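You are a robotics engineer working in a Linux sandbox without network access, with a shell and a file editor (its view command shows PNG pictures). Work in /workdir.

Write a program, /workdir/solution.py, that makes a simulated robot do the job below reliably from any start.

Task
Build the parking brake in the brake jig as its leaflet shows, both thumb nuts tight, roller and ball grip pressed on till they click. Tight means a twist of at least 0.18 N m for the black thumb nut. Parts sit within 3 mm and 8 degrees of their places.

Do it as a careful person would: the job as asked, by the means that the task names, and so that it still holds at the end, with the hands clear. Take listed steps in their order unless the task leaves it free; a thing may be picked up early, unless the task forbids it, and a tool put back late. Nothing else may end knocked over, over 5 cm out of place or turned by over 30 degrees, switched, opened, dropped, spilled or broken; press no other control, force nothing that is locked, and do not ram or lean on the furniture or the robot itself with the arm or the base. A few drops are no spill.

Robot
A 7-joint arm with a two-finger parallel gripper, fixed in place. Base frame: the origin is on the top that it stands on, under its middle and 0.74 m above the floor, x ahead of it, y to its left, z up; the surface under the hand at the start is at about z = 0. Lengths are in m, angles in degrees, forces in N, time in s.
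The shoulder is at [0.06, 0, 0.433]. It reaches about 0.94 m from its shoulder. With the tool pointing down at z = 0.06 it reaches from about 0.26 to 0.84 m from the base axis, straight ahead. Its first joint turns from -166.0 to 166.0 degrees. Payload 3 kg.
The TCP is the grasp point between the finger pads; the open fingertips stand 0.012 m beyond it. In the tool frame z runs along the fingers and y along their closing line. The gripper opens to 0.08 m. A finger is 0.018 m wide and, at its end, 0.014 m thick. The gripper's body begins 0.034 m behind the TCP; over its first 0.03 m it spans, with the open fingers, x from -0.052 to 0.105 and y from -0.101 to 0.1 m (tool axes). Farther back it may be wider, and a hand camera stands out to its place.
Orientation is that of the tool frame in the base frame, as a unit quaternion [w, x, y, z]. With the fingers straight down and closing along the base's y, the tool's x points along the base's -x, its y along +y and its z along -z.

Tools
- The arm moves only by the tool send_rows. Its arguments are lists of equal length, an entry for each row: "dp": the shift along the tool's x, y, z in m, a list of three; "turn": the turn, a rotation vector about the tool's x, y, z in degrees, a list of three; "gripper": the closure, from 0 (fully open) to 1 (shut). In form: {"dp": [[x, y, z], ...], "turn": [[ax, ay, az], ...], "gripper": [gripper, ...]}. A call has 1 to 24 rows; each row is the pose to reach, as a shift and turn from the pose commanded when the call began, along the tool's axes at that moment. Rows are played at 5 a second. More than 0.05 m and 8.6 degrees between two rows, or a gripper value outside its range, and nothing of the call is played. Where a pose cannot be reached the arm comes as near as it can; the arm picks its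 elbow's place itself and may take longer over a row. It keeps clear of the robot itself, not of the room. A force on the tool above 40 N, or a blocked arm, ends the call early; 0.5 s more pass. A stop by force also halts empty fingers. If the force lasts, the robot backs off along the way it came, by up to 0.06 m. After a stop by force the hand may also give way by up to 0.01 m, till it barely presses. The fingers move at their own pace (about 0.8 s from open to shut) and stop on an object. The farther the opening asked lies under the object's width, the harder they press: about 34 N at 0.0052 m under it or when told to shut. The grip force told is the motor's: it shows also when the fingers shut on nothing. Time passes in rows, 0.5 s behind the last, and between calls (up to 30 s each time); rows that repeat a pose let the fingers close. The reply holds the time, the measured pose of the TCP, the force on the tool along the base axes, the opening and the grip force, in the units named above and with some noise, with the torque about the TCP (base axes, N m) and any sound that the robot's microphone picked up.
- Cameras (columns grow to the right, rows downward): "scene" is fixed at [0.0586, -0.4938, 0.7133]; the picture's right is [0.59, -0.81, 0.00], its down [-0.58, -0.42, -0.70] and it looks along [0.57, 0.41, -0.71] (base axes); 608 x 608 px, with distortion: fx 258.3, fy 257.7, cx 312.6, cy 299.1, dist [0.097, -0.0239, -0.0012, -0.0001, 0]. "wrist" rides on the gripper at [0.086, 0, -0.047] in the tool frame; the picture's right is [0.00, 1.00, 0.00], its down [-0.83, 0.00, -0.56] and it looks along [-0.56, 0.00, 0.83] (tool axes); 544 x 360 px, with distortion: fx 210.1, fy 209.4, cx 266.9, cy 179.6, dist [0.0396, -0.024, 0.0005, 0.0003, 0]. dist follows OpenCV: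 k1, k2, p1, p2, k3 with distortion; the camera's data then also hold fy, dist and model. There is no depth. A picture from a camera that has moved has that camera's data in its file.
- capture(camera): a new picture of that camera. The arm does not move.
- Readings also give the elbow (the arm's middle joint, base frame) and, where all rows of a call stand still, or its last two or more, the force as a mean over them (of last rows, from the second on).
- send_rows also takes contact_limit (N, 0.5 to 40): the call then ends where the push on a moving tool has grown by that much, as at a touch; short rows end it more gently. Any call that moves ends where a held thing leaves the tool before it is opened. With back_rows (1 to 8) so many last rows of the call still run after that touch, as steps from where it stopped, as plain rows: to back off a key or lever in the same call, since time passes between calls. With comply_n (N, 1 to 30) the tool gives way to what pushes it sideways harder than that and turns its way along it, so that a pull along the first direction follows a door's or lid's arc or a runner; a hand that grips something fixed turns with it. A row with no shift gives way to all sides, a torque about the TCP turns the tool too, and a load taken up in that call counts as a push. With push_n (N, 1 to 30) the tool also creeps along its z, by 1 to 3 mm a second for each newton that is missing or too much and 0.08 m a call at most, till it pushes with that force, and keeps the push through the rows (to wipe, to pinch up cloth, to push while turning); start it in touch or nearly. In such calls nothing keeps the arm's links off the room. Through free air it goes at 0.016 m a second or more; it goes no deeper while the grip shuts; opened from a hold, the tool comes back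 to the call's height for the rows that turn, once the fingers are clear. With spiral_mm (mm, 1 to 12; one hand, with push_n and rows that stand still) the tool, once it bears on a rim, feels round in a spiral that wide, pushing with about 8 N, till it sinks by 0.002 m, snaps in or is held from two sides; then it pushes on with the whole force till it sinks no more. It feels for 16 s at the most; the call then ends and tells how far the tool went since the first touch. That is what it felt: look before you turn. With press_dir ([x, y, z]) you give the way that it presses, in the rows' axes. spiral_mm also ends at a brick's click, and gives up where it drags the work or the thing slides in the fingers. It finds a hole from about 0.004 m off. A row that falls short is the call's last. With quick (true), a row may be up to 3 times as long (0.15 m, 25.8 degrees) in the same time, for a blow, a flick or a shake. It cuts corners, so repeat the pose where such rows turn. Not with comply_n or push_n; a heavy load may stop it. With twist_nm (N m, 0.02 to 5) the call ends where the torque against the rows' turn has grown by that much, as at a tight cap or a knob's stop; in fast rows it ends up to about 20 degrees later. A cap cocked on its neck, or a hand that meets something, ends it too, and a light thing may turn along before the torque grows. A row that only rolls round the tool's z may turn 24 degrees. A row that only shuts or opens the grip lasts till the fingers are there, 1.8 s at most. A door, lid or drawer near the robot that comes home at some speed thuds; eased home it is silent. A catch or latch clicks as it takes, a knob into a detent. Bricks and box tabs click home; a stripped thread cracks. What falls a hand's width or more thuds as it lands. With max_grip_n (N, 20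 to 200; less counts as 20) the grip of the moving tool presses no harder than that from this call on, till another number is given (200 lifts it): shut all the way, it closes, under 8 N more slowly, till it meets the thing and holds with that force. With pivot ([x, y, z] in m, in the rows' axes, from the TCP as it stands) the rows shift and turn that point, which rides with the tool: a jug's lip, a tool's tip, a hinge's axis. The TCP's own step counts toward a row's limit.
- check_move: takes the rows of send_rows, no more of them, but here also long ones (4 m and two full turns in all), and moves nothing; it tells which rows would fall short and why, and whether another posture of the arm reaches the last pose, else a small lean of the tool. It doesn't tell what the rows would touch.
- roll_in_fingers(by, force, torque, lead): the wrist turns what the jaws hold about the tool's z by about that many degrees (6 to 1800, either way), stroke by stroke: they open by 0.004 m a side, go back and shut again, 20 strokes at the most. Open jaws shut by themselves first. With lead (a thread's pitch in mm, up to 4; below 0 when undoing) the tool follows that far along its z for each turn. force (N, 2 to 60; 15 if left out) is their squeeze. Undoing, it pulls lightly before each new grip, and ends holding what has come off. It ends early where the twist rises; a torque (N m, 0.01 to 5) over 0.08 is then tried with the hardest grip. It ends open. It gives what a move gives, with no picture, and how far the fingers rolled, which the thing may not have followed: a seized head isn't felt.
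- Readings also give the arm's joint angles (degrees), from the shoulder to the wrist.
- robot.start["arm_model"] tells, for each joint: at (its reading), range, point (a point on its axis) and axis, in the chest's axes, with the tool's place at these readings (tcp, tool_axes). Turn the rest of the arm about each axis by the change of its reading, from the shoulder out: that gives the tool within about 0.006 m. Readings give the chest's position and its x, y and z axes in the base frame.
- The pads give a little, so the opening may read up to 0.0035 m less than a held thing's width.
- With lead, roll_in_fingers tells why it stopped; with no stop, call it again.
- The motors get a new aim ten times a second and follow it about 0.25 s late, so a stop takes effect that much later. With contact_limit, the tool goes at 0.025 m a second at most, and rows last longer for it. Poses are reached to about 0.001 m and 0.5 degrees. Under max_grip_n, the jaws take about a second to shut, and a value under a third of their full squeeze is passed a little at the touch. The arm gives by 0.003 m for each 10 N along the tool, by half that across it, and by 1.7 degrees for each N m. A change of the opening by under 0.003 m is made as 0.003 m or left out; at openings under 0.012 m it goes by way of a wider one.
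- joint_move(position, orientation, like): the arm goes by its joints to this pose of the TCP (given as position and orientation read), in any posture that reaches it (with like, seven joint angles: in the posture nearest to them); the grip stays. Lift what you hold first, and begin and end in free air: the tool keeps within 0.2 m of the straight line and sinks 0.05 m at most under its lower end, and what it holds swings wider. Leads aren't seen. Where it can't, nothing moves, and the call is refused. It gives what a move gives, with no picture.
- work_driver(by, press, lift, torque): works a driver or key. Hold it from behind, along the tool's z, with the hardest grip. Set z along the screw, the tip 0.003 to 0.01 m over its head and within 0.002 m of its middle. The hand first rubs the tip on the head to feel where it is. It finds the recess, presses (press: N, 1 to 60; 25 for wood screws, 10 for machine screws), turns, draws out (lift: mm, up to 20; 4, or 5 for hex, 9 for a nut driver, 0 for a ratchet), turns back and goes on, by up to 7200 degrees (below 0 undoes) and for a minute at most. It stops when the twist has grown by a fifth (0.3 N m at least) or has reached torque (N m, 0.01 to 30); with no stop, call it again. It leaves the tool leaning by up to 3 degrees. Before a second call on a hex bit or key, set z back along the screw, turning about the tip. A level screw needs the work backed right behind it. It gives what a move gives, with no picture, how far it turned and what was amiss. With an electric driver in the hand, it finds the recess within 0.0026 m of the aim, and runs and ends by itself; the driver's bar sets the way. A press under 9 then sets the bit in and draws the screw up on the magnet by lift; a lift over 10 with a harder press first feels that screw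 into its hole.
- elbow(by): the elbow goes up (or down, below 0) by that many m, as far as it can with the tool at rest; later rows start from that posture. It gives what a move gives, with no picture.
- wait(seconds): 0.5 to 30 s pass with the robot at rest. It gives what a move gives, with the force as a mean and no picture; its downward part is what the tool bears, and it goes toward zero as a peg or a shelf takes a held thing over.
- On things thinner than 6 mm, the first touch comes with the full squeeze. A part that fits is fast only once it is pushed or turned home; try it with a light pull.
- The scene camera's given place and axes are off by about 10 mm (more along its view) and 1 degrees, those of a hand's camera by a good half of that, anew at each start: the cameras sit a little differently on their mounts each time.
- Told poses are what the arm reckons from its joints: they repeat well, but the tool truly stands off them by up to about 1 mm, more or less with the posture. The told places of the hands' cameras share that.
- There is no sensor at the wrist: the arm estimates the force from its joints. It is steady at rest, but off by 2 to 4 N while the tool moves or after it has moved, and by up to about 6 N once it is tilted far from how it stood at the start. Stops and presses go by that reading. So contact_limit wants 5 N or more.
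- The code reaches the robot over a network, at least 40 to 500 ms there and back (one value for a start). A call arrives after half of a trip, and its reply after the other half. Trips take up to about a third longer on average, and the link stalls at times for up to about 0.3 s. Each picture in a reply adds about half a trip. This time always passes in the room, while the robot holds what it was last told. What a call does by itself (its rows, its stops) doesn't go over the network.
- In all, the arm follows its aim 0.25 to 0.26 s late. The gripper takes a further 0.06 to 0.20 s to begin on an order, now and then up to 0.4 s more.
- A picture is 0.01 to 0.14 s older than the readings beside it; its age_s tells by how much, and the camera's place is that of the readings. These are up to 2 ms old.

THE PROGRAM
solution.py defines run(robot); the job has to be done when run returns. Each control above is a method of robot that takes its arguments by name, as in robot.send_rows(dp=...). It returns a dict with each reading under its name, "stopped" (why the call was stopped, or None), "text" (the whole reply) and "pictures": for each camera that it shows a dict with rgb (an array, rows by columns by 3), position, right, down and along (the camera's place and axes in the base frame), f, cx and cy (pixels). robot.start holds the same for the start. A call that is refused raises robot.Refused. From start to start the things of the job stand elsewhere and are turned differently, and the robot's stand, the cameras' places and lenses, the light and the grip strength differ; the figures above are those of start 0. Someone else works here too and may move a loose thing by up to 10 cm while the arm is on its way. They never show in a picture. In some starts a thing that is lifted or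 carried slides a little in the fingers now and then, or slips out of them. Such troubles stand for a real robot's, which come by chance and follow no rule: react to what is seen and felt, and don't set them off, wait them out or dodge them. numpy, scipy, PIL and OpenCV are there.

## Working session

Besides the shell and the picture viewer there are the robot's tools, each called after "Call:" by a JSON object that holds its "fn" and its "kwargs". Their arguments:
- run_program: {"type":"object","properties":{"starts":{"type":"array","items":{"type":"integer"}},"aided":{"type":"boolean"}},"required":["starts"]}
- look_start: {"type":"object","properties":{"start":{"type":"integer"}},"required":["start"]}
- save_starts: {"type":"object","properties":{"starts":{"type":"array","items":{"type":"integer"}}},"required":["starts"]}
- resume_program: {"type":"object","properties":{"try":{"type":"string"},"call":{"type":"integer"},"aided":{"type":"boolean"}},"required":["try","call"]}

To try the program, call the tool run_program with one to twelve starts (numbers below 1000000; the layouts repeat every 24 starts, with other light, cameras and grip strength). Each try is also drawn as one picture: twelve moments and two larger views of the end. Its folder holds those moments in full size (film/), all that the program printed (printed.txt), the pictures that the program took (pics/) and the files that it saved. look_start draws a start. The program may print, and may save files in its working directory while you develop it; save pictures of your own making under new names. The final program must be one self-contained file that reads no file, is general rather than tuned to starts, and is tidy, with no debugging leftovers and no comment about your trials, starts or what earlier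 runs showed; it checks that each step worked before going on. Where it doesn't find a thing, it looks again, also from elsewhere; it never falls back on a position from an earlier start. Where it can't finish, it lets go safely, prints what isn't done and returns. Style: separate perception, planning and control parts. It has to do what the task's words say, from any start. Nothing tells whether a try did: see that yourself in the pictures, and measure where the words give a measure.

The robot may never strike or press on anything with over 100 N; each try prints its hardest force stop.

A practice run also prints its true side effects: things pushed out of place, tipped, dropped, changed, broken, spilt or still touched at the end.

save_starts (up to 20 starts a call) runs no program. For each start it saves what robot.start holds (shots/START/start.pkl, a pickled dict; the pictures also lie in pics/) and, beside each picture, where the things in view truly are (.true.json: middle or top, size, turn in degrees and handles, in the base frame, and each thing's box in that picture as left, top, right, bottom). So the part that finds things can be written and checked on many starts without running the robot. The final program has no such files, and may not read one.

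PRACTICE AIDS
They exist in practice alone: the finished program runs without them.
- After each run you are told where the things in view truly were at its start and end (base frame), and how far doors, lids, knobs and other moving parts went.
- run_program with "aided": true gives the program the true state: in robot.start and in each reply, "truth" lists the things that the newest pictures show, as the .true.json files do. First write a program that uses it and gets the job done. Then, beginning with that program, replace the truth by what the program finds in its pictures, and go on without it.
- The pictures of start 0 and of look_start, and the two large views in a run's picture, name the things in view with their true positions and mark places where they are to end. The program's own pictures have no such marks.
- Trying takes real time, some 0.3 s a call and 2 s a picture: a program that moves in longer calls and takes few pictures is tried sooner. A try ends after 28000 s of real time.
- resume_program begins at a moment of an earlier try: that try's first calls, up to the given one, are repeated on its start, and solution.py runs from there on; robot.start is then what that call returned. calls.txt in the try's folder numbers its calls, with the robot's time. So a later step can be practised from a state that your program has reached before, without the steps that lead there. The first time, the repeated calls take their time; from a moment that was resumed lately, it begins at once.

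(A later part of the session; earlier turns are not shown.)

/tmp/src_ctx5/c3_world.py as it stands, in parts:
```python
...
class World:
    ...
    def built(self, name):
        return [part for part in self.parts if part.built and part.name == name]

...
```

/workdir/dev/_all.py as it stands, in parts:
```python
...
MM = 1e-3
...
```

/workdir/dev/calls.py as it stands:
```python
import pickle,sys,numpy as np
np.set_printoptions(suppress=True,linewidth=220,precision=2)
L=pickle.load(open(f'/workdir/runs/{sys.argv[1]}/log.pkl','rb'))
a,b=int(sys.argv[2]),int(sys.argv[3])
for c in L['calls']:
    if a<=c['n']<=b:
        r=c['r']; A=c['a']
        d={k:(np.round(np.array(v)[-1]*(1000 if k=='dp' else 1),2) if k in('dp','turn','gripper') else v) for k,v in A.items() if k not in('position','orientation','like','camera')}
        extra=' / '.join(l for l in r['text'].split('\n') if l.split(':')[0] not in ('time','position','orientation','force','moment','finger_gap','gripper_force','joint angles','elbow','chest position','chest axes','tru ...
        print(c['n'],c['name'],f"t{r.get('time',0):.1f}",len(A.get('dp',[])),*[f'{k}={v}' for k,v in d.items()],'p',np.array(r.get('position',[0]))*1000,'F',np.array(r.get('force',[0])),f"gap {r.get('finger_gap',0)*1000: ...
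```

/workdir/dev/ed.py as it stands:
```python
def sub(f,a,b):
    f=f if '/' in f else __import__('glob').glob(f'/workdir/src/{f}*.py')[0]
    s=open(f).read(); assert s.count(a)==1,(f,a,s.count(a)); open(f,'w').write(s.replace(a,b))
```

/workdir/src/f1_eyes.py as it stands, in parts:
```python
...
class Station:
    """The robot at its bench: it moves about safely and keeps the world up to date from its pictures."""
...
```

Call:
{"fn": "resume_program", "kwargs": {"try": "023_start127", "call": 782, "aided": true}}

```text
start 127: the program ran to its end; ended at 2022 s after 146 calls; force stops 0; side effects: none; picture: runs/025_start127/film.png
truly, at the start (base frame, m): studded brake mount middle [0.097, 0.372, 0.025], turned -25.0 degrees; flanged bronze bush middle [0.417, 0.569, 0.007], turned 111.0 degrees; white nylon collar middle [0.197, 0.147, 0.024], turned -88.0 degrees; flanged bronze bush middle [0.453, 0.484, 0.007], turned -109.0 degrees; white nylon collar middle [0.252, 0.149, 0.024], turned -88.0 degrees; long blue brake lever middle [0.336, 0.544, 0.03], turned 70.0 degrees; silver shoe arm middle [0.268, 0.374, 0.037], turned -59.0 degrees; orange toggle link middle [0.199, 0.047, 0.022], turned -88.0 degrees; grey brake cover middle [0.269, 0.05, 0.021], turned -88.0 degrees; black thumb nut middle [0.328, -0.029, 0.013], turned -175.0 degrees; black thumb nut middle [0.482, 0.377, 0.008], turned -177.0 degrees; red ball grip middle [0.309, -0.093, 0.015], turned 21.0 degrees; fluted shoe roller middle [0.327, 0.239, 0.025], turned 105.0 degrees; brake leaflet middle [0.617, 0.318, 0.133], turned -92.0 degrees; second brake kitting board middle [0.288, 0.081, 0.012], turned -88.0 degrees; blue-sealed bearing middle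 [0.365, -0.205, 0.022], turned -90.0 degrees
truly, at the end (base frame, m): studded brake mount middle [0.308, 0.26, 0.039], turned -92.0 degrees; white nylon collar middle [0.289, 0.233, 0.041], turned -111.0 degrees; white nylon collar middle [0.291, 0.289, 0.041], turned 175.0 degrees; long blue brake lever middle [0.313, 0.315, 0.037], turned 50.0 degrees; silver shoe arm middle [0.255, 0.227, 0.048], turned -170.0 degrees; orange toggle link middle [0.262, 0.247, 0.039], turned -119.0 degrees; grey brake cover middle [0.282, 0.262, 0.049], turned -92.0 degrees; black thumb nut middle [0.289, 0.233, 0.06], turned -148.0 degrees; black thumb nut middle [0.291, 0.289, 0.06], turned 31.0 degrees; red ball grip middle [0.309, -0.093, 0.015], turned 21.0 degrees; fluted shoe roller middle [0.017, 0.529, 0.023], turned -28.0 degrees; second brake kitting board middle [0.288, 0.081, 0.012], turned -88.0 degrees; first brake kitting board middle [0.29, 0.515, 0.012], turned -88.0 degrees; brake leaflet middle [0.617, 0.318, 0.133], turned -92.0 degrees
gripped t1701 p[ 0.54 -0.1 -7.5 ] lean 0.6 F[-1. -2.4 0.3] Mz0.18 q[ -8. -19. -30.] gap25.2 
off (np.float64(119.99999999999986), False) t1828 p[-0.16 0.3 -2.4 ] lean 0.7 F[ 0.7 -2.3 -1.9] Mz-0.01 q[2. 9. 8.] gap24.8 
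  turn t1830 p[-0.16 0.3 -2.4 ] lean 0.7 F[-0.1 -2.2 0.8] Mz-0.04 q[2. 9. 8.] gap24.8 
  turn t1840 p[-0.16 0.1 -2.7 ] lean 0.7 F[0.9 0. 4.2] Mz0.06 q[2. 8. 8.] gap24.8 
  turn t1850 p[-0.16 0.3 -2.9 ] lean 0.7 F[-1.  0.4 2. ] Mz0.05 q[2. 8. 8.] gap24.8 
  turn t1857 p[ 0.24 0.  -2.9 ] lean 0.7 F[-0.1 0.1 1.4] Mz0.11 q[-12. -30. -47.] gap24.8 stopped in row 5: the to 
  turn t1866 p[-0.16 -0.1 -3.2 ] lean 0.8 F[ 0.7 -1.4 2.4] Mz-0.06 q[2. 8. 8.] gap24.8 
  turn t1877 p[-0.16 -0.2 -3.3 ] lean 0.6 F[1.9 0.1 4. ] Mz0.01 q[2. 8. 8.] gap24.8 
  turn t1887 p[-0.36 0.  -4.3 ] lean 0.9 F[1.4 0.6 4. ] Mz0.04 q[2. 8. 8.] gap24.8 
  turn t1896 p[-0.16 -0.1 -4.6 ] lean 0.9 F[ 0.1 -0.5 4. ] Mz0.14 q[2. 8. 8.] gap24.8 
  turn t1905 p[-0.16 -0.4 -4.8 ] lean 0.9 F[ 0.4 -1.4 2.8] Mz0.05 q[2. 8. 8.] gap24.8 
  turn t1913 p[-0.16 0.1 -5.4 ] lean 0.7 F[-0.4 -0.1 2.6] Mz0.1 q[-10. -24. -38.] gap24.8 stopped in row 8: the to 
  turn t1922 p[-0.06 0.3 -5. ] lean 0.6 F[1.2 0. 5.7] Mz0.17 q[2. 8. 8.] gap25.0 
  turn t1931 p[-0.16 0.1 -6. ] lean 0.6 F[-0.2 -0.7 3.6] Mz-0.15 q[2. 8. 8.] gap25.0 
  turn t1941 p[ 0.24 -0.1 -6.3 ] lean 0.5 F[ 0. -1.4 2.6] Mz-0.14 q[2. 8. 8.] gap25.0 
  turn t1950 p[ 0.44 0.  -6.4 ] lean 0.6 F[ 0.2 -0.1 2.9] Mz0.08 q[2. 8. 8.] gap25.0 
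  turn t1959 p[ 0.14 0.2 -7.1 ] lean 0.6 F[ 0.4 -0.3 2.8] Mz0.17 q[2. 8. 8.] gap24.9 
  turn t1969 p[-0.26 0.1 -7.8 ] lean 0.5 F[-1.8 -0.8 3.7] Mz0.03 q[2. 8. 8.] gap24.9 
  turn t1980 p[-0.06 -0.1 -7.7 ] lean 0.9 F[-0.6 -0.3 6. ] Mz-0.05 q[2. 8. 8.] gap24.8 
  turn t1990 p[ 0.14 0.1 -8. ] lean 0.6 F[-0.8 -1.6 3.8] Mz-0.01 q[2. 8. 8.] gap24.8 
  turn t1999 p[-1.56 0.7 -7.8 ] lean 0.5 F[-1.1 -1.7 0.8] Mz0.15 q[2. 8. 7.] gap24.6 stopped in row 15: the t 
  turn t2005 p[-0.06 0.1 -7.8 ] lean 0.8 F[ 0.9 -1.  1.2] Mz-0.04 q[-17. -45. -68.] gap24.6 stopped in row 2: the to 
True
end t2020 p[-0.26 0.1 -7.7 ] lean 0.8 F[-0.1 -0.2 0. ] Mz0.03 q[-17. -44. -66.] gap38.7 the twist at the wrist r 
END cpu 3 MB 197
```

```bash
cd /workdir/dev; python3 - <<'E'
from ed import sub
sub('f2',"1.25 * MM, 120, 1.2 * MM, 0.2, (0.3","1.25 * MM, 120, 1.2 * MM, 0.25, (0.3")
sub('f2',"(stops + 1 if held_up else 0)","(stops + 1 if held_up and angle < 45 else 0)")
sub('f2','till two strokes running are held up; tells','till two strokes running are held up early; tells')
E
sed -n 168,228p ../runs/023_start129/trace.txt | cut -c1-260; cat ../src/d2_room.py
```

```text
      view off [ 0.06 -0.54  0.3 ] rv[-0.03 -0.04  0.01] mount[-0.16 -0.11]0.2 lever[-0.02 -0.1 ]-0.2 shoe [-0.55 -0.28]-0.0
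    #586 send_rows {'contact_limit': 7} p[291.6 290.1  49.7] F[-0.6 -1.   2.2] M[ 0.19  0.   -0.02] gap16.8 turn: [170.0, -240.0] / stopped in row 23: touch's line, as far along as the tool got
    slide_on True off [ 0.34 -0.32 -0.5 ] F[-0.6 -1.   2.2]
      view off [ 0.58 -0.06  0.83] rv[ 0.34  0.04 -0.06] mount[-0.02 -0.2 ]0.2 lever[-0.13  0.12]0.0 shoe [-0.73 -0.23]-0.1
      sits collar True share 0.75 shown 1.7 [-0.01 -0.03 -0.51] rv[0. 0. 0.]
    built collar [0. 0. 0.] rv[0. 0. 0.] err[-0.7   1.23  0.45] tilt 0/0
#593 t1134 cpu147 build_in collar
    saw collar score 0.45/0.39 [ 216. -113.   23.] err[-0.52  0.25 -0.65] tilt 0/0
  #602 t1144 cpu147 take collar collar
    grip lean 40 ways 1 1 w 17.8 cost 12.8 q[ 15.  22.   6. 170.  17.  28.  -2.]
!! #605 refused joint_move it found no way there; nothing moved from [14.6, 13.9, 5.8, 169.6, 17.6, 28.5, -2.5] to [ 15.  22.   6. 170.  17.  28.  -2.]
!! #608 refused joint_move it found no way there; nothing moved from [14.7, 8.5, 4.7, 165.0, 13.7, 38.4, 1.1] to [ 15.  22.   6. 170.  17.  28.  -2.]
Trying again: there is no free way to the collar.
#610 t1164 cpu148 recover 
#610 t1164 cpu148 build_in collar
    saw collar score 0.51/0.33 [ 216. -113.   23.] err[-0.45  0.19 -0.65] tilt 0/0
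  #619 t1177 cpu150 take collar collar
    grip lean 40 ways 1 1 w 17.8 cost 14.2 q[  8.  22.   9. 170.  27.  28.  -4.]
!! #622 refused joint_move it found no way there; nothing moved from [37.0, 5.0, 3.8, 168.9, 3.8, 34.1, -95.2] to [  8.  22.   9. 170.  27.  28.  -4.]
!! #626 refused joint_move it found no way there; nothing moved from [22.8, 12.0, 5.5, 166.6, 15.5, 35.4, -49.9] to [  8.  22.   9. 170.  27.  28.  -4.]
Trying again: there is no free way to the collar.
#628 t1196 cpu151 recover 
#628 t1196 cpu151 build_in collar
    saw collar score 0.47/0.29 [ 216. -113.   23.] err[-0.62  0.14 -0.65] tilt 0/0
  #637 t1208 cpu153 take collar collar
    grip lean 40 ways 2 2 w 17.8 cost 15.2 q[ 18.  23.   3. 164.   8.  33.   0.]
    sight [ 0.1   0.13 -0.  ] err[-0.52  0.27 -0.65] tilt 0/0
Trying again: the fingers met something beside the collar.
#645 t1228 cpu154 recover 
#646 t1231 cpu154 build_in collar
    saw collar score 0.49/0.41 [ 216. -113.   23.] err[-0.55  0.18 -0.65] tilt 0/0
  #655 t1244 cpu154 take collar collar
    grip lean 40 ways 2 2 w 17.8 cost 17.1 q[  3.  22.   5. 166.  31.  31.  -4.]
    sight [0.07 0.04 0.01] err[-0.48  0.22 -0.64] tilt 0/0
Trying again: the fingers met something beside the collar.
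#664 t1264 cpu156 recover 
#665 t1266 cpu156 build_in collar
    saw collar score 0.51/0.35 [ 216. -113.   23.] err[-0.34  0.2  -0.65] tilt 0/0
  #674 t1280 cpu156 take collar collar
    grip lean 40 ways 1 1 w 17.8 cost 18.1 q[ 17.  22.   5. 169.  14.  28.  -1.]
!! #677 refused joint_move it found no way there; nothing moved from [38.7, 4.9, 4.8, 168.4, -3.8, 34.6, -92.9] to [ 17.  22.   5. 169.  14.  28.  -1.]
!! #681 refused joint_move it found no way there; nothing moved from [28.2, 12.0, 4.3, 165.8, 5.4, 36.2, -47.8] to [ 17.  22.   5. 169.  14.  28.  -1.]
Trying again: there is no free way to the collar.
#683 t1298 cpu158 recover 
#683 t1298 cpu158 build_in collar
    saw collar score 0.44/0.42 [ 216. -113.   23.] err[-0.38  0.25 -0.65] tilt 0/0
  #692 t1310 cpu159 take collar collar
    grip lean 40 ways 2 2 w 17.8 cost 18.8 q[  5.  22.   5. 166.  28.  32.  -4.]
    sight [-0.21  0.11  0.01] err[-0.58  0.36 -0.64] tilt 0/0
Trying again: the fingers met something beside the collar.
#701 t1331 cpu160 recover 
#702 t1333 cpu160 build_in collar
    saw collar score 0.44/0.35 [ 216. -113.   23.] err[-0.52  0.2  -0.65] tilt 0/0
  #711 t1346 cpu162 take collar collar
    grip lean 50 ways 2 2 w 17.8 cost 19.1 q[ 20.  27.   4. 156.   2.  47.   2.]
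    sight [ 0.18 -0.2  -0.02] err[-0.33  0.01 -0.67] tilt 0/0
    #724 in hand share 0.86 moved [0.02 0.02 0.53] rv[0. 0. 0.] gap 16.8
  #724 t1372 cpu164 put_on collar
  #724 t1372 cpu164 put_aside 
    #728 in hand share 0.84 moved [ 0.01 -0.02  0.  ] rv[0. 0. 0.] gap 16.8
#733 t1390 cpu164 build_in collar


# ======================================================================================================================
# Planning: room for the hand, and ways through it
# ======================================================================================================================

class Room:
    """How much room the hand, the arm and a held part have among some things (body, pose) and over the bench."""
    PALM_MARGIN, ARM_MARGIN, PLENTY = 3 * MM, 8 * MM, 0.03

    def __init__(self, things, floor=0.0):
        self.things, self.floor = things, floor
        self.large = [(solid, inverse(frame)) for body, frame in things for solid in body.solids if solid.large]
        points = np.vstack([apply(frame, body.surface) for body, frame in things])
        self.points = points[points[:, 2] > 0.5 * MM]
        self.tree = cKDTree(self.points)

    def from_large(self, points, near=0.06):
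        """The distance of points from the bench and from the large solids."""
        room, flat = points[..., 2] - self.floor, points.reshape(-1, 3)
        middle = (flat.min(0) + flat.max(0)) / 2
        for solid, back in self.large:
            if solid.distance(apply(back, middle)) < np.linalg.norm(flat.max(0) - middle) + near:
                room = np.minimum(room, solid.distance(apply(back, points)))
        return room

    def for_points(self, points):
        return np.minimum(self.from_large(points), self.tree.query(points, distance_upper_bound=0.12)[0])

    def for_hand(self, tools, gaps):
        return in_batches(self._for_hand, tools, np.broadcast_to(gaps, len(tools)), size=100)

    def _for_hand(self, tools, gaps):
        axes, places = tools[:, :3, :3], tools[:, None, :3, 3]
        tips = FINGER.corners + gaps[:, None, None] / 2 * EY
        tips = np.concatenate([tips, tips * (1, -1, 1)], 1) @ axes.transpose(0, 2, 1) + places
        palms = PALM.corners @ axes.transpose(0, 2, 1) + places
        room = np.minimum(self.from_large(tips).min(1), self.from_large(palms).min(1) - self.PALM_MARGIN)
        corners = np.concatenate([tips, palms], 1).reshape(-1, 3)
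        near = np.all((self.points > corners.min(0) - self.PLENTY) & (self.points < corners.max(0) + self.PLENTY), 1)
        local = (axes.transpose(0, 2, 1) @ self.points[near].T - (places @ axes).transpose(0, 2, 1)).astype(np.float32)
        return np.minimum(room, hand_distance(*local.swapaxes(0, 1), gaps, self.PALM_MARGIN))

    def for_arm(self, kinematics, joints):
        return (self.for_points(kinematics.spheres(joints)) - kinematics.SPHERES[:, 4]).min(-1) - self.ARM_MARGIN

    def for_part(self, body, frames):
        points = body.surface[::1 + len(body.surface) // 150]
        return self.for_points(points @ frames[:, :3, :3].transpose(0, 2, 1) + frames[:, None, :3, 3]).min(1)

    def for_load(self, kind, frames):
        """The room round a part that is drawn out of its place, up to a few mm; below 0 where it would catch."""
        axes, places = frames[:, :3, :3], frames[:, None, :3, 3]
        skins = kind.body.surface[::1 + len(kind.body.surface) // 150] @ axes.transpose(0, 2, 1) + places
        near = np.all((self.points > skins.min((0, 1)) - 5 * MM) & (self.points < skins.max((0, 1)) + 5 * MM), 1)
        depths = kind.distances[kind.grid.cells((self.points[near] - places) @ axes)]
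        return np.minimum(self.from_large(skins).min(1), depths.min(1, initial=4 * MM))


def hand_distance(x, y, z, gaps, palm_margin):
    """How near sets of points, each in the frame of its tool, come to the hand; up to Room.PLENTY."""
    room, y = np.full(len(x), Room.PLENTY), np.abs(y)
    for body, ys, margin in ((FINGER, y - gaps[:, None].astype(np.float32) / 2, 0), (PALM, y, palm_margin)):
        for solid in body.solids:
            boxed = np.zeros(x.shape, np.float32)
            for values, low, high in zip((x, ys, z), solid.corners.min(0).tolist(), solid.corners.max(0).tolist()):
                np.maximum(boxed, np.abs(values - (low + high) / 2) - (high - low) / 2, out=boxed)
            rows, columns = np.divmod(np.flatnonzero(boxed < np.maximum(room + margin, 1 * MM)[:, None]), max(x.shape[1], 1))
            points = np.c_[x[rows, columns], ys[rows, columns], z[rows, columns]]
            np.minimum.at(room, rows, solid.distance(points) - margin)
    return room


class Pilot:
    """Plans the arm's postures, its ways and its viewpoints."""
    TRAVEL_WEIGHTS = np.array([1.0, 1.0, 0.7, 0.7, 0.5, 0.5, 0.35]) / 90
    BERTH, HOMES = 0.018, ((5, 145, 30), (-20, 140, 60), (-25, 158, 47))

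    def __init__(self, start):
        self.kinematics = Kinematics(start)

    def travel(self, a, b):
        return np.linalg.norm((a - b) * self.TRAVEL_WEIGHTS, axis=-1)

    def postures(self, room, tools, rise=0.0):
        """Joint angles for tool poses, and their awkwardness; infinite where the arm can't get there. They are chosen
        so that the tool can also rise from there."""
        def rated(wrists):
            postures = kinematics.solve(tools, wrists)
            costs = kinematics.awkwardness(postures)
            if rise:
                costs = (costs + np.minimum(kinematics.awkwardness(kinematics.solve(shifted(tools, rise * EZ), wrists)), 8)) / 2
            return postures, costs

        kinematics, rows = self.kinematics, np.arange(len(tools))
        if not len(tools):
            return np.zeros((0, 7)), np.zeros(0)
        coarse = rated(np.tile(np.arange(kinematics.low[6] + 4, kinematics.high[6], 9), (len(tools), 1)))
        fine = rated(np.nan_to_num(coarse[0][rows, coarse[1].argmin(1), 6:]) + np.array([-4.5, -3, -1.5, 1.5, 3, 4.5]))
        postures, costs = (np.concatenate(pair, 1) for pair in zip(coarse, fine))
        joints, best = np.zeros((len(tools), 7)), np.full(len(tools), np.inf)
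        for column in np.argsort(costs, 1).T[[0, 6, 9, 12, 15]]:
            open_ = np.flatnonzero((best == np.inf) & (costs[rows, column] < np.inf))
            if len(open_):
                open_ = open_[room.for_arm(kinematics, postures[open_, column[open_]]) > 0]
                joints[open_], best[open_] = postures[open_, column[open_]], costs[open_, column[open_]]
        return joints, best

    def follow(self, room, joints, tools):
        """The posture after the tool has gone through these poses, or None if the arm can't follow."""
        for tool in tools:
            before, joints = joints, self.kinematics.solve_near(tool, joints, 3)
            if joints is None or np.abs(joints - before).max() > 25 or room.for_arm(self.kinematics, joints) < 0:
                return None
        return joints

    def clearance(self, room, joints, gap, load):
        """The room left in some postures; load is a held body with its pose in the tool, or None."""
        tools = self.kinematics.tool(joints)
        free = np.minimum(room.for_hand(tools, gap), room.for_arm(self.kinematics, joints))
        return np.minimum(free, room.for_part(load[0], tools @ load[1])) if load else free

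    def way_is_free(self, room, start, goal, gap, load):
        """Whether an even turn of the joints keeps clear; near its ends, the way may be as tight as they are."""
        joints = np.linspace(start, goal, 4 + int(np.abs(goal - start).max() / 2.5))
        free, places = self.clearance(room, joints, gap, load), self.kinematics.tool(joints)[:, :3, 3]
        gone = np.cumsum(np.r_[0, np.linalg.norm(np.diff(places, axis=0), axis=1) + 1 * MM])
        wanted = np.minimum(free[0] + 0.06 * gone, free[-1] + 0.06 * (gone[-1] - gone)) - 1.5 * MM
        return np.all(free >= np.minimum(wanted, self.BERTH))

    def postures_above(self, joints):
        """Postures in which the tool stands higher than in this one, and that are no more twisted."""
        kinematics, tool = self.kinematics, self.kinematics.tool(joints)
        outward = (tool[:3, 3] - kinematics.shoulder) * (1, 1, 0)
        bearing, excess = np.degrees(np.arctan2(outward[1], outward[0])), np.linalg.norm(outward) - 0.5
        shifts = [rise * EZ - np.clip(excess, -rise, rise / 2) * unit(outward) for rise in (0.04, 0.09, 0.17)]
        shifts += [rise * EZ for rise in (0.05, 0.12, 0.2) if excess < 0]
        lifted = [kinematics.solve_near(shifted(tool, shift), joints, 15) for shift in shifts]
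        lifted = [posture for posture in lifted if posture is not None
                  and kinematics.is_easy(posture, 168) >= kinematics.is_easy(joints, 168)]
        return lifted + [joints - (0, 8, 0, 0, 0, 0, 0)] + [np.r_[bearing, shoulder, 0, elbow, 0, wrist, joints[6]]
                                                            for shoulder, elbow, wrist in self.HOMES]

    def route(self, room, start, goal, gap, load=None):
        """Postures that lead from start to goal by the shortest free way, or None."""
        if self.way_is_free(room, start, goal, gap, load):
            return [goal]
        stops = np.array([start, goal] + [posture for joints in (start, goal, (start + goal) / 2)
                                          for posture in self.postures_above(joints)])
        free = self.clearance(room, stops, gap, load)
        stops = stops[(np.arange(len(stops)) < 2) | (free > np.clip(free[:2].min() + 3 * MM, 6 * MM, self.BERTH))]
        lengths, checked = self.travel(stops[:, None], stops) + 0.2, set()
        lengths[0, 1] = np.inf
        for _ in range(70):
            before, path = dijkstra(lengths, indices=0, return_predecessors=True)[1], [1]
            while path[0] > 0:
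                path.insert(0, before[path[0]])
            if path[0] < 0:
                break
            legs = [leg for leg in zip(path, path[1:]) if leg not in checked]
            if not legs:
                return list(stops[path[1:]])
            checked.add(legs[0])
            if not self.way_is_free(room, *stops[list(legs[0])], gap, load):
                lengths[legs[0]] = lengths[legs[0][::-1]] = np.inf
        return None

    def viewpoints(self, room, target, distances, leans, gap):
        """Postures in which the camera looks at the target, leaning so far from the vertical: joints, eyes, costs."""
        aim = CAMERA[:3, :3] @ unit((0, -0.12, 1))
        choices = list(itertools.product(range(len(distances)), range(len(leans)), range(0, 360, 30)))
        axes = np.array([turn(EZ, yaw) @ DOWN @ turn(EY, angle_between(aim, EZ) - leans[k]) for _, k, yaw in choices])
        eyes = target - np.array([distances[k] for k, _, _ in choices])[:, None] * (axes @ aim)
        tools = np.array([pose(eye - rotation @ CAMERA[:3, 3], rotation) for eye, rotation in zip(eyes, axes)])
        free = room.for_hand(tools, gap) > self.BERTH
        joints, costs = self.postures(room, tools[free])
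        costs += np.array([0.6 * near + 0.35 * lean for near, lean, _ in choices])[free] + 2 * (joints[:, 3] > 161)
        good = (costs < np.inf) & self.kinematics.is_easy(joints, 168)
        return joints[good], eyes[free][good], costs[good]
```

```bash
cd /workdir/dev; python3 calls.py 023_start129 638 645 330; python3 calls.py 023_start129 656 663 330 | tail -4;  python3 calls.py 023_start129 713 724 330; grep -n "grip " ../runs/023_start1{11,13,27,29,30}/trace.txt | grep -v "lean [0-9] " | cut -c9-150
```

```text
638 send_rows t1212.1 1 dp=[0. 0. 0.] turn=[0. 0. 0.] gripper=0.66 p [274.2   5.3 154.4] F [1.1 0.2 3. ] gap 27.1 gf 0.0 mean force: [1.18, 0.26, 2.99]
639 joint_move t1217.0 0 p [212.7  74.   86.2] F [ 2.2 -1.5  3.4] gap 27.1 gf 0.0 
640 wait t1218.2 0 seconds=0.5 p [212.8  74.   86.2] F [ 2.3 -1.6  3.3] gap 27.1 gf 0.0 mean force: [2.31, -1.51, 3.33]
641 capture t0.0 0 p [0] F [0] gap 0.0 gf 0 
642 send_rows t1221.3 14 dp=[-0.58 -0.53 54.88] turn=[ 0.01  0.   -0.01] gripper=0.66 contact_limit=9 p [189.2  68.4  57.4] F [ 1.7 -0.6  2.1] gap 27.1 gf 0.1 out of reach, approached as far as the arm can: row 11 (row 11: the arm would meet the robot's body; short by 0.005 m and 0.0 degrees)
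643 send_rows t1223.6 8 dp=[-7.71 -0.    9.19] turn=[-0.  0. -0.] gripper=0.66 contact_limit=7 p [189.9  68.3  44.9] F [ 0.9 -1.   2.6] gap 27.1 gf 0.0 
644 send_rows t1224.8 3 dp=[ 7.71  0.   -9.19] turn=[-0.  0. -0.] gripper=0.66 contact_limit=20 p [189.4  68.1  57.4] F [-0.4 -3.3 -0.2] gap 27.1 gf 0.1 
645 send_rows t1228.3 14 dp=[  0.   0. -55.] turn=[0. 0. 0.] gripper=0.66 contact_limit=20 p [223.8  75.7  99.5] F [ 0.7 -1.7 -0.1] gap 27.1 gf 0.1 
660 capture t0.0 0 p [0] F [0] gap 0.0 gf 0 
661 send_rows t1256.7 14 dp=[-0.73 -0.36 54.68] turn=[-0.01  0.    0.  ] gripper=0.66 contact_limit=9 p [187.5  58.2  55.1] F [ 2.4 -1.4  3.1] gap 27.1 gf 0.0 out of reach, approached as far as the arm can: row 12 (row 12: the arm would meet the robot's body; short by 0.006 m and 0.0 degrees)
662 send_rows t1259.1 9 dp=[-7.71  0.    9.19] turn=[-0.  0. -0.] gripper=0.66 contact_limit=7 p [188.1  58.6  42.7] F [-0.6 -0.9  3.4] gap 27.1 gf 0.1 
663 send_rows t1260.6 4 dp=[ 7.71 -0.   -9.19] turn=[-0.  0. -0.] gripper=0.66 contact_limit=20 p [187.7  58.7  55.1] F [ 2.4 -0.1 -0.3] gap 27.1 gf 0.0 
713 joint_move t1353.4 0 p [238.9 159.4 152.7] F [-0.1  0.4  0.5] gap 27.1 gf 0.0 
714 joint_move t1356.5 0 p [219.7  82.3  88.6] F [-0.2 -1.4  1.2] gap 27.1 gf 0.0 
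715 wait t1357.7 0 seconds=0.5 p [219.6  82.3  88.6] F [-0.7 -0.8  0.2] gap 27.1 gf 0.1 mean force: [-0.71, -0.71, 0.33]
716 capture t0.0 0 p [0] F [0] gap 0.0 gf 0 
717 send_rows t1359.2 3 dp=[-8.05 -0.92  6.28] turn=[ 0.01  0.01 -0.  ] gripper=0.66 contact_limit=9 p [220.3  81.5  78.2] F [ 0.9 -0.5  2.3] gap 27.1 gf 0.0 
718 send_rows t1362.6 14 dp=[ 0.  0. 55.] turn=[-0.  0. -0.] gripper=0.66 contact_limit=9 p [181.   67.   42.9] F [-0.7 -1.5  2. ] gap 27.1 gf 0.1 
719 send_rows t1364.9 8 dp=[-9.19 -0.    7.71] turn=[-0.  0. -0.] gripper=0.66 contact_limit=7 p [180.2  66.8  30.5] F [ 0.2 -2.3  2. ] gap 27.1 gf 0.1 
720 send_rows t1366.1 1 dp=[0. 0. 0.] turn=[0. 0. 0.] gripper=1.0 p [180.2  66.8  30.6] F [ 0.2 -2.3  2.1] gap 16.8 gf 24.2 mean force: [-0.06, -2.31, 2.03]
721 send_rows t1367.4 3 dp=[ 9.19  0.   -7.71] turn=[-0.  0. -0.] gripper=1.0 contact_limit=20 p [180.3  66.8  43.2] F [-0.7 -0.6 -0.9] gap 16.8 gf 23.7 
722 send_rows t1370.9 14 dp=[ -0.  -0. -55.] turn=[-0.  0. -0.] gripper=1.0 contact_limit=20 p [220.2  81.5  77.8] F [-1.1 -2.3  1. ] gap 16.8 gf 23.9 
723 wait t1372.0 0 seconds=0.5 p [220.3  81.6  77.9] F [-1.2 -2.4  1.1] gap 16.8 gf 24.4 mean force: [-1.03, -2.27, 1.09]
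724 capture t0.0 0 p [0] F [0] gap 0.0 gf 0 
023_start111/trace.txt:7:    saw ball grip score 0.72/0.64 [ 86. -32.  29.] err[ 0.66 -0.56  0.19] tilt 80/82
023_start111/trace.txt:16:    saw ball grip score 0.76/0.74 [ 86. -32.  30.] err[ 0.7  -0.36  0.65] tilt 79/82
023_start111/trace.txt:18:    grip lean 18 ways 1 1 w 31.4 cost 18.4 q[ -11.   29.   29.  167.  -33.   -1. -149.]
023_start111/trace.txt:35:    grip lean 39 ways 1 1 w 22.0 cost 12.9 q[ 42.  34.  13. 129.  12.  53.  18.]
023_start111/trace.txt:78:    grip lean 32 ways 1 1 w 11.8 cost 7.4 q[ 81.  67.   1.  62.  -8.  83. -10.]
023_start111/trace.txt:151:    grip PINCH lean 34 ways 2 2 w 62.6 cost 9.5 q[ -40.   25.   25.  169.  -42.   28. -149.]
023_start111/trace.txt:175:    grip lean 20 ways 1 1 w 17.8 cost 3.4 q[-12.  25.  20. 171. -42.   6.  55.]
023_start111/trace.txt:190:    grip lean 40 ways 2 2 w 17.8 cost 12.8 q[  8.  23.  13. 165.  30.  31.   1.]
023_start111/trace.txt:215:    grip PINCH lean 18 ways 1 1 w 57.9 cost 8.5 q[-24.  25.  35. 171.  68.  -0. -13.]
023_start111/trace.txt:281:    grip lean 10 ways 3 3 w 22.0 cost 1.3 q[ 72.  27.  22. 147. -15.  17.  47.]
023_start111/trace.txt:296:    saw ball grip score 0.82/0.81 [-210. -264.   15.] err[-0.21 -1.3  -0.1 ] tilt 80/82
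023_start111/trace.txt:297:  #901 t1994 cpu184 take ball grip ball grip
023_start111/trace.txt:298:    grip lean 50 ways 2 2 w 31.4 cost 8.1 q[102.  61.  -3.  80. -13.  87. -14.]
023_start111/trace.txt:305:    saw ball grip score 0.85/0.83 [-221. -260.   18.] err[ 0.41 -0.79 -0.64] tilt 0/0
023_start111/trace.txt:306:  #932 t2058 cpu187 take ball grip ball grip
023_start111/trace.txt:321:    built ball grip [0. 0. 0.] rv[0. 0. 0.] err[-0.58 -0.21 -0.62] tilt 0/0
023_start111/trace.txt:331:      sits ball grip True share 0.81 shown 3.0 [-0.04 -0.01  0.04] rv[ 0.  0. -0.]
023_start113/trace.txt:7:    saw ball grip score 0.65/0.61 [307.  61.  25.] err[0.18 0.31 0.18] tilt 80/82
023_start113/trace.txt:36:    grip lean 10 ways 1 1 w 25.6 cost 6.4 q[ -21.   23.   11.  165.   -7.    1. -148.]
023_start113/trace.txt:45:    grip lean 13 ways 1 1 w 18.0 cost 6.6 q[-21.  34.   7. 129.   6.  28.  14.]
023_start113/trace.txt:85:    grip lean 33 ways 1 1 w 11.8 cost 6.9 q[ 28.  62.  -4.  72.  -6.  78. -15.]
023_start113/trace.txt:122:    grip lean 20 ways 2 2 w 18.0 cost 2.1 q[ 27.  55.  -7.  88. -11.  51. -74.]
023_start113/trace.txt:154:    grip lean 20 ways 2 2 w 62.6 cost 12.3 q[-20.  20. -23. 171.  38.  13. -37.]
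023_start113/trace.txt:163:    grip lean 10 ways 1 1 w 16.0 cost 1.9 q[ 59.  31.  -9. 140.  -5.  17. -34.]
023_start113/trace.txt:189:    grip lean 10 ways 1 1 w 17.8 cost 1.4 q[-28.  22.   7. 170.  39.  -3. -35.]
023_start113/trace.txt:205:    grip lean 20 ways 1 1 w 17.8 cost 3.8 q[ -4.  22.  -8. 171.  51.  10. -37.]
023_start113/trace.txt:220:    grip lean 30 ways 1 1 w 42.0 cost 9.7 q[-129.   35.   40.  167.   -8.    7.   52.]
023_start113/trace.txt:299:    grip lean 50 ways 1 1 w 22.0 cost 8.6 q[ 23.  47.  14. 110.  19.  67.  23.]
023_start113/trace.txt:309:    grip lean 10 ways 1 1 w 22.0 cost 1.4 q[ 50.  34.   0. 126.  -4.  30.  -7.]
023_start113/trace.txt:319:    grip lean 10 ways 1 1 w 22.0 cost 1.4 q[ 35.  33.   7. 130.   4.  26.  31.]
023_start113/trace.txt:334:    saw ball grip score 0.66/0.66 [307.  61.  25.] err[0.31 0.3  0.25] tilt 80/82
023_start113/trace.txt:335:  #1064 t2328 cpu217 take ball grip ball grip
023_start113/trace.txt:336:    grip lean 42 ways 2 2 w 31.4 cost 9.7 q[ 40.  53. -41. 165.  23.  -3. -99.]
023_start113/trace.txt:343:    saw ball grip score 0.91/0.89 [-211. -261.   18.] err[ 0.23  0.21 -0.64] tilt 0/0
023_start113/trace.txt:344:  #1100 t2399 cpu223 take ball grip ball grip
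023_start113/trace.txt:359:    built ball grip [0. 0. 0.] rv[0. 0. 0.] err[ 0.23 -0.19 -0.58] tilt 0/0
023_start113/trace.txt:369:      sits ball grip True share 0.83 shown 3.0 [-0.02  0.    0.18] rv[ 0. -0. -0.]
023_start127/trace.txt:7:    saw ball grip score 0.81/0.77 [373.  24.  16.] err[ 0.68 -0.3   0.37] tilt 81/82
023_start127/trace.txt:18:    grip lean 49 ways 1 1 w 22.0 cost 9.0 q[-51.  64.  46. 158. -12.  -3.  72.]
023_start127/trace.txt:67:    grip lean 10 ways 1 1 w 11.8 cost 2.2 q[66. 53. -7. 97. -7. 25. 66.]
023_start127/trace.txt:121:    grip lean 30 ways 1 1 w 62.6 cost 14.3 q[ 28.  20.  -4. 171.  36.  20. -16.]
023_start127/trace.txt:129:    grip lean 30 ways 1 1 w 62.6 cost 14.5 q[ -27.   24.   23.  171.  -36.   20. -148.]
023_start127/trace.txt:139:    grip lean 10 ways 1 1 w 16.0 cost 2.1 q[ 87.  32.  13. 138. -15.  21.  23.]
023_start127/trace.txt:155:    grip lean 10 ways 1 1 w 17.8 cost 1.3 q[  18.   23.    3.  169.  -38.   -4. -122.]
023_start127/trace.txt:171:    grip lean 30 ways 1 1 w 17.8 cost 8.9 q[ -32.   35.   35.  170.  -38.   10. -115.]
023_start127/trace.txt:181:    grip lean 10 ways 2 2 w 17.8 cost 2.9 q[ 88.  26.  11. 148.  14.  13.  38.]
023_start127/trace.txt:197:    grip lean 20 ways 1 1 w 42.0 cost 3.6 q[ 61.  30. -10. 170.  58.  -9. -97.]
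023_start127/trace.txt:233:    grip lean 20 ways 1 1 w 25.6 cost 27.7 q[ 18.  25. -20. 159. 125.  28. -42.]
023_start127/trace.txt:256:    #785 roll_in_fingers {'by': 1334.8971995901725, 'torque': 0.25, 'lead': 1.25} p[291.  232.5  72.5] F[ 0.4 -0.2 
023_start129/trace.txt:7:    saw ball grip score 0.68/0.65 [181.  29.  25.] err[ 0.07  0.51 -0.2 ] tilt 80/82
023_start129/trace.txt:105:    grip lean 10 ways 1 1 w 18.0 cost 1.5 q[ 58.  48.  -6. 103.  -8.  35. -54.]
023_start129/trace.txt:136:    grip lean 30 ways 2 2 w 62.6 cost 14.7 q[ -35.   20.   16.  170.  -47.   26. -158.]
023_start129/trace.txt:161:    grip lean 20 ways 1 1 w 17.8 cost 3.4 q[ 12.  20.   1. 171. -45.  10.  25.]
023_start129/trace.txt:177:    grip lean 40 ways 1 1 w 17.8 cost 12.8 q[ 15.  22.   6. 170.  17.  28.  -2.]
023_start129/trace.txt:185:    grip lean 40 ways 1 1 w 17.8 cost 14.2 q[  8.  22.   9. 170.  27.  28.  -4.]
023_start129/trace.txt:193:    grip lean 40 ways 2 2 w 17.8 cost 15.2 q[ 18.  23.   3. 164.   8.  33.   0.]
023_start129/trace.txt:200:    grip lean 40 ways 2 2 w 17.8 cost 17.1 q[  3.  22.   5. 166.  31.  31.  -4.]
023_start129/trace.txt:207:    grip lean 40 ways 1 1 w 17.8 cost 18.1 q[ 17.  22.   5. 169.  14.  28.  -1.]
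023_start129/trace.txt:215:    grip lean 40 ways 2 2 w 17.8 cost 18.8 q[  5.  22.   5. 166.  28.  32.  -4.]
023_start129/trace.txt:222:    grip lean 50 ways 2 2 w 17.8 cost 19.1 q[ 20.  27.   4. 156.   2.  47.   2.]
023_start129/trace.txt:247:    grip lean 50 ways 2 2 w 42.0 cost 15.5 q[-78.  34.  37. 160.  22.  34.  20.]
023_start129/trace.txt:312:    grip lean 15 ways 1 1 w 45.5 cost 18.4 q[ 93.  26.  -9. 150.  -5.  18. -15.]
023_start129/trace.txt:321:    grip lean 50 ways 2 2 w 22.0 cost 8.7 q[103.  63.  -3.  76. -12.  89. -14.]
023_start129/trace.txt:346:    saw ball grip score 0.76/0.74 [181.  29.  25.] err[0.18 0.2  0.29] tilt 81/82
023_start129/trace.txt:347:  #1043 t2316 cpu194 take ball grip ball grip
023_start129/trace.txt:356:    saw ball grip score 0.87/0.86 [-212. -272.   15.] err[-0.18  0.6  -0.17] tilt 80/82
023_start129/trace.txt:357:  #1071 t2372 cpu201 take ball grip ball grip
023_start129/trace.txt:358:    grip lean 50 ways 2 2 w 31.4 cost 8.1 q[103.  62.  -3.  78. -13.  88. -14.]
023_start129/trace.txt:366:    saw ball grip score 0.92/0.90 [-222. -269.   18.] err[ 0.3   0.66 -0.64] tilt 0/0
023_start129/trace.txt:367:  #1102 t2437 cpu204 take ball grip ball grip
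023_start129/trace.txt:376:    saw ball grip score 0.89/0.86 [-204. -144.   18.] err[ 0.13  0.61 -0.64] tilt 0/0
023_start129/trace.txt:378:    saw ball grip score 0.88/0.86 [-204. -144.   18.] err[ 0.24  0.56 -0.64] tilt 0/0
023_start129/trace.txt:379:  #1145 t2523 cpu218 take ball grip ball grip
023_start129/trace.txt:393:    built ball grip [0. 0. 0.] rv[0. 0. 0.] err[-0.23  0.62 -0.55] tilt 0/0
023_start129/trace.txt:403:      sits ball grip True share 0.88 shown 3.0 [-0.   -0.   -0.06] rv[0. 0. 0.]
023_start130/trace.txt:7:    saw ball grip score 0.77/0.73 [339.  91.  15.] err[-0.38  0.26 -0.09] tilt 79/82
023_start130/trace.txt:27:    grip lean 10 ways 1 1 w 25.6 cost 6.3 q[-20.  22.  11. 159.  -2.   9.  24.]
023_start130/trace.txt:35:    grip lean 18 ways 1 1 w 9.8 cost 8.7 q[ 30.  25. -11. 143. -10.  28. -12.]
023_start130/trace.txt:44:    grip lean 10 ways 2 1 w 35.7 cost 1.5 q[ 49.  34. -14. 128.  -7.  19.  80.]
023_start130/trace.txt:124:    grip lean 40 ways 2 2 w 62.6 cost 18.9 q[-41.  25. -12. 159.  -8.  36.  -7.]
023_start130/trace.txt:133:    grip lean 10 ways 1 1 w 16.0 cost 2.1 q[ 47.  36.   5. 127.   1.  26.  20.]
023_start130/trace.txt:148:    grip lean 10 ways 2 2 w 17.8 cost 2.0 q[-57.  20.  -0. 169. -70.   1.  65.]
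023_start130/trace.txt:164:    grip lean 25 ways 1 1 w 17.8 cost 26.9 q[-15.  37.  18. 157. 121. -22.  82.]
023_start130/trace.txt:179:    grip lean 40 ways 2 2 w 17.8 cost 16.5 q[ 57.  75. -17.  55. -22.  69. -56.]
023_start130/trace.txt:189:    grip lean 10 ways 1 1 w 17.8 cost 2.5 q[ 57.  34.   0. 129.  -3.  26.  -4.]
023_start130/trace.txt:204:    grip lean 30 ways 1 1 w 42.0 cost 9.8 q[-126.   31.   39.  168.    1.   10.   40.]
023_start130/trace.txt:261:    grip lean 10 ways 1 1 w 25.6 cost 6.6 q[ 23.  26.  -1. 170.   8.  -5. -13.]
023_start130/trace.txt:271:    grip lean 10 ways 1 1 w 25.6 cost 6.6 q[  17.   26.   -5.  169.  -22.   -5. -160.]
023_start130/trace.txt:301:    grip lean 40 ways 1 1 w 22.0 cost 13.4 q[  47.   59.  -42.  147.   14.  -19. -105.]
023_start130/trace.txt:310:    grip lean 10 ways 1 1 w 22.0 cost 2.0 q[ 59.  37.  -2. 119.  -4.  33. -14.]
023_start130/trace.txt:325:    saw ball grip score 0.69/0.68 [339.  90.  15.] err[-0.35  0.53 -0.01] tilt 80/82
023_start130/trace.txt:326:  #1111 t2484 cpu218 take ball grip ball grip
023_start130/trace.txt:327:    grip lean 14 ways 1 1 w 36.8 cost 19.9 q[-101.   33.   18.  158.  -15.  -14.  -15.]
023_start130/trace.txt:334:    saw ball grip score 0.78/0.77 [-287. -333.   15.] err[-0.33 -0.24  0.03] tilt 80/82
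023_start130/trace.txt:335:  #1141 t2540 cpu224 take ball grip ball grip
023_start130/trace.txt:336:    grip lean 50 ways 1 1 w 31.4 cost 8.0 q[56. 54.  0. 91. -2. 85. -1.]
023_start130/trace.txt:344:    saw ball grip score 0.80/0.79 [-291. -330.   18.] err[-0.07  0.32 -0.64] tilt 0/0
023_start130/trace.txt:345:  #1170 t2600 cpu227 take ball grip ball grip
023_start130/trace.txt:360:    built ball grip [0. 0. 0.] rv[0. 0. 0.] err[-0.85 -1.09 -0.6 ] tilt 0/0
023_start130/trace.txt:370:      sits ball grip True share 0.75 shown 3.0 [-0.04  0.01  0.  ] rv[-0.  0.  0.]
```

```bash
cd /workdir/dev; sed -n 36,75p ../src/b1_shapes.py; cat ../src/c3_world.py; grep -h "refused" ../runs/02[23]*/trace.txt | sed 's/.*from/from/' | sort | uniq | head -40
```

```text
                 box((-900, 900), (515, 600), (0, 1500))], edge_step=0.5, surface_step=0.04)
STAND = Body([box((-200, 151), (-133, 219), (72, 104)), pin(0, 0, 130, 0, 72, None), pin(-140, 205, 45, 104, 1200, None),
              pin(60, 0, 78, 104, 250, None, 20, 90), box((-90, 60), (-95, 95), (104, 200)),
              pin(60, 0, 62, 250, 520, None)], edge_step=0.5, surface_step=0.02)

# The hand, in the tool frame. The finger is the one on the +y side, shut.
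PALM = Body([Solid([(sx * x, sy * y, z) for sx in (-1, 1) for sy in (-1, 1)
                    for x, y, z in ((19, 94, -34), (22, 102, -42), (24, 104, -78), (32, 100, -105), (32, 45, -126))], None),
             box((-52, 30), (-18, 18), (-110, -46)),
             Solid([(x, y, z) for y in (-16, 16) for x, z in
                    ((72, -66), (99, -50), (116, -72), (90, -90), (30, -110), (30, -95))], None)],
            edge_step=0.05, surface_step=9 * MM)
FINGER = Body([box((-9, 9), (0, 14.5), (-6, 12)),
               Solid([(sx * x, y, z) for sx in (-1, 1) for x, y, z in
                      ((9, 0, -6), (9, 15, -3), (10.5, 26, -24), (10.5, 26, -36), (10.5, 2, -36))], None)],
              edge_step=1.2 * MM, surface_step=4 * MM)
CAMERA = pose((0.0857, 0, -0.0477), turn(EY, -34.2) @ turn(EZ, 90))
DOWN = np.diag([-1.0, 1.0, -1.0])


def fingers(tool, gap):
    return [(FINGER, tool @ flat_pose(0, side * gap / 2, 0, 90 - 90 * side)) for side in (1, -1)]


def bores(xs, radius, top, material):
    return [bore(x, 0, radius, 0, top, material) for x in xs]


MOUNT = Body([slab([(0, 0, 14), (STUD_PITCH, 0, 14)], 0, 7.6, 'black'), box((30.1, 61.9), (0, 49.9), (0, 7.6), 'black'),
              box((30.1, 61.9), (14.2, 49.9), (7.6, 33.5), 'black')]
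             + [pin(x, 0, 3.9, 7.6, 36, 'black') for x in (0, STUD_PITCH)]
             + [pin(x, 0, 3.95, 36, 49.8, 'grey', 0.9, 3) for x in (0, STUD_PITCH)])
BUSH = Body([pin(0, 0, 9.9, 0, 3.1, 'orange', bevel=0.8), pin(0, 0, 5.8, 3.1, 13.6, 'orange')]
            + bores([0], 4, 13.6, 'orange'))
LEVER = Body([pin(0, 0, 12, 0, 9.8, 'blue'), slab([(28, 0, 9), (-95, 0, 9)], 0, 9.8, 'blue'),
              pin(28, 0, 2.5, 9.8, 20.5, 'grey', 0.5, 1), pin(-95, 0, 3.55, 9.8, 24, 'grey', 0.5, 1)]
             + bores([0], 6.35, 9.8, 'blue'))
SHOE_ARM = Body([pin(0, 0, 12, 0, 9.8, 'grey'), slab([(0, 0, 9), (72, 0, 9)], 0, 9.8, 'grey'),
                 pin(40, 0, 2.5, 9.8, 20.5, 'grey', 0.5, 1), pin(72, 0, 4.9, 9.8, 46, 'grey', 0.5, 1)]
                + bores([0], 6.35, 9.8, 'grey'), shiny=True)


class Thing:
    """One thing in the scene, as last seen. Its pose is None while it is lost."""

    def __init__(self, name):
        self.name, self.kind, self.pose = name, KINDS[name], None

    @property
    def body(self):
        return self.kind.body

    @property
    def centre(self):
        return apply(self.pose, self.body.centre)


class World:
    """What is known of the scene."""
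    PART_NAMES = ('link', 'cover', 'collar', 'collar', 'lever', 'ball grip', 'bush', 'bush', 'mount', 'roller',
                  'thumb nut', 'thumb nut', 'shoe arm')

    def __init__(self):
        self.jig, self.leaflet = Thing('jig'), Thing('leaflet')
        self.boards = [Thing('first board'), Thing('second board')]
        self.parts, self.seats = [Thing(name) for name in self.PART_NAMES], leaflet_steps(self.jig)

    def shapes(self, without=()):
        """All known things as (body, pose)."""
        things = [self.jig, self.leaflet] + self.boards + self.parts
        shapes = [(thing.body, thing.pose) for thing in things if thing.pose is not None and thing not in without]
        return shapes + [(STAND, np.eye(4))] + ([] if self.jig.pose is None else [(FIXTURES, self.jig.pose)])

    def assembly(self):
        return [self.jig] + [seat.part for seat in self.seats if seat.part]

    def loose(self):
        return [part for part in self.parts if part not in self.assembly() and part.pose is not None]

    def lying_on(self, part):
        """The loose parts that reach over this one."""
        def covers(other):
            points = apply(other.pose, other.body.surface)
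            points = points[np.linalg.norm((points - part.centre)[:, :2], axis=1) < part.body.radius]
            return any(np.any(part.body.distance(apply(inverse(part.pose), points - drop * EZ)) < -1 * MM)
                       for drop in np.arange(5, 30, 4) * MM)
        return [other for other in self.loose() if other is not part and covers(other)]

    def lies_on_another(self, part):
        return any(part in self.lying_on(other) for other in self.loose())

    def on_jig(self):
        """The loose parts that reach over the jig's plate."""
        return [part for part in self.loose()
                if JIG_PLATE.distance(apply(inverse(self.jig.pose) @ part.pose, part.body.surface) * (1, 1, 0)
                                      + 7 * MM * EZ).min() < 0]
from None to [  27.    9.   -0.  157.   -2.   46. -181.]
from None to [ -56.   13.    2.  166.   34.   25. -178.]
from None to [-18.  72.   5.  58.   4.  26. -20.]
from None to [-38.  13.  -3. 165.  -9.  23.  -2.]
from [-11.6, 28.7, 15.5, 157.8, 121.1, -20.7, 80.8] to [ 18.  10.   5. 165.  49.  13.  12.]
from [14.6, 13.9, 5.8, 169.6, 17.6, 28.5, -2.5] to [ 15.  22.   6. 170.  17.  28.  -2.]
from [14.7, 8.5, 4.7, 165.0, 13.7, 38.4, 1.1] to [ 15.  22.   6. 170.  17.  28.  -2.]
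from [22.8, 12.0, 5.5, 166.6, 15.5, 35.4, -49.9] to [  8.  22.   9. 170.  27.  28.  -4.]
from [28.2, 12.0, 4.3, 165.8, 5.4, 36.2, -47.8] to [ 17.  22.   5. 169.  14.  28.  -1.]
from [33.4, 10.6, -2.6, 167.6, 19.2, 29.8, -58.5] to [ 28.  20.  -4. 171.  36.  20. -16.]
from [37.0, 5.0, 3.8, 168.9, 3.8, 34.1, -95.2] to [  8.  22.   9. 170.  27.  28.  -4.]
from [38.7, 4.9, 4.8, 168.4, -3.8, 34.6, -92.9] to [ 17.  22.   5. 169.  14.  28.  -1.]
from [42.3, 4.2, -1.9, 169.6, 4.8, 30.2, -101.7] to [ 28.  20.  -4. 171.  36.  20. -16.]
```

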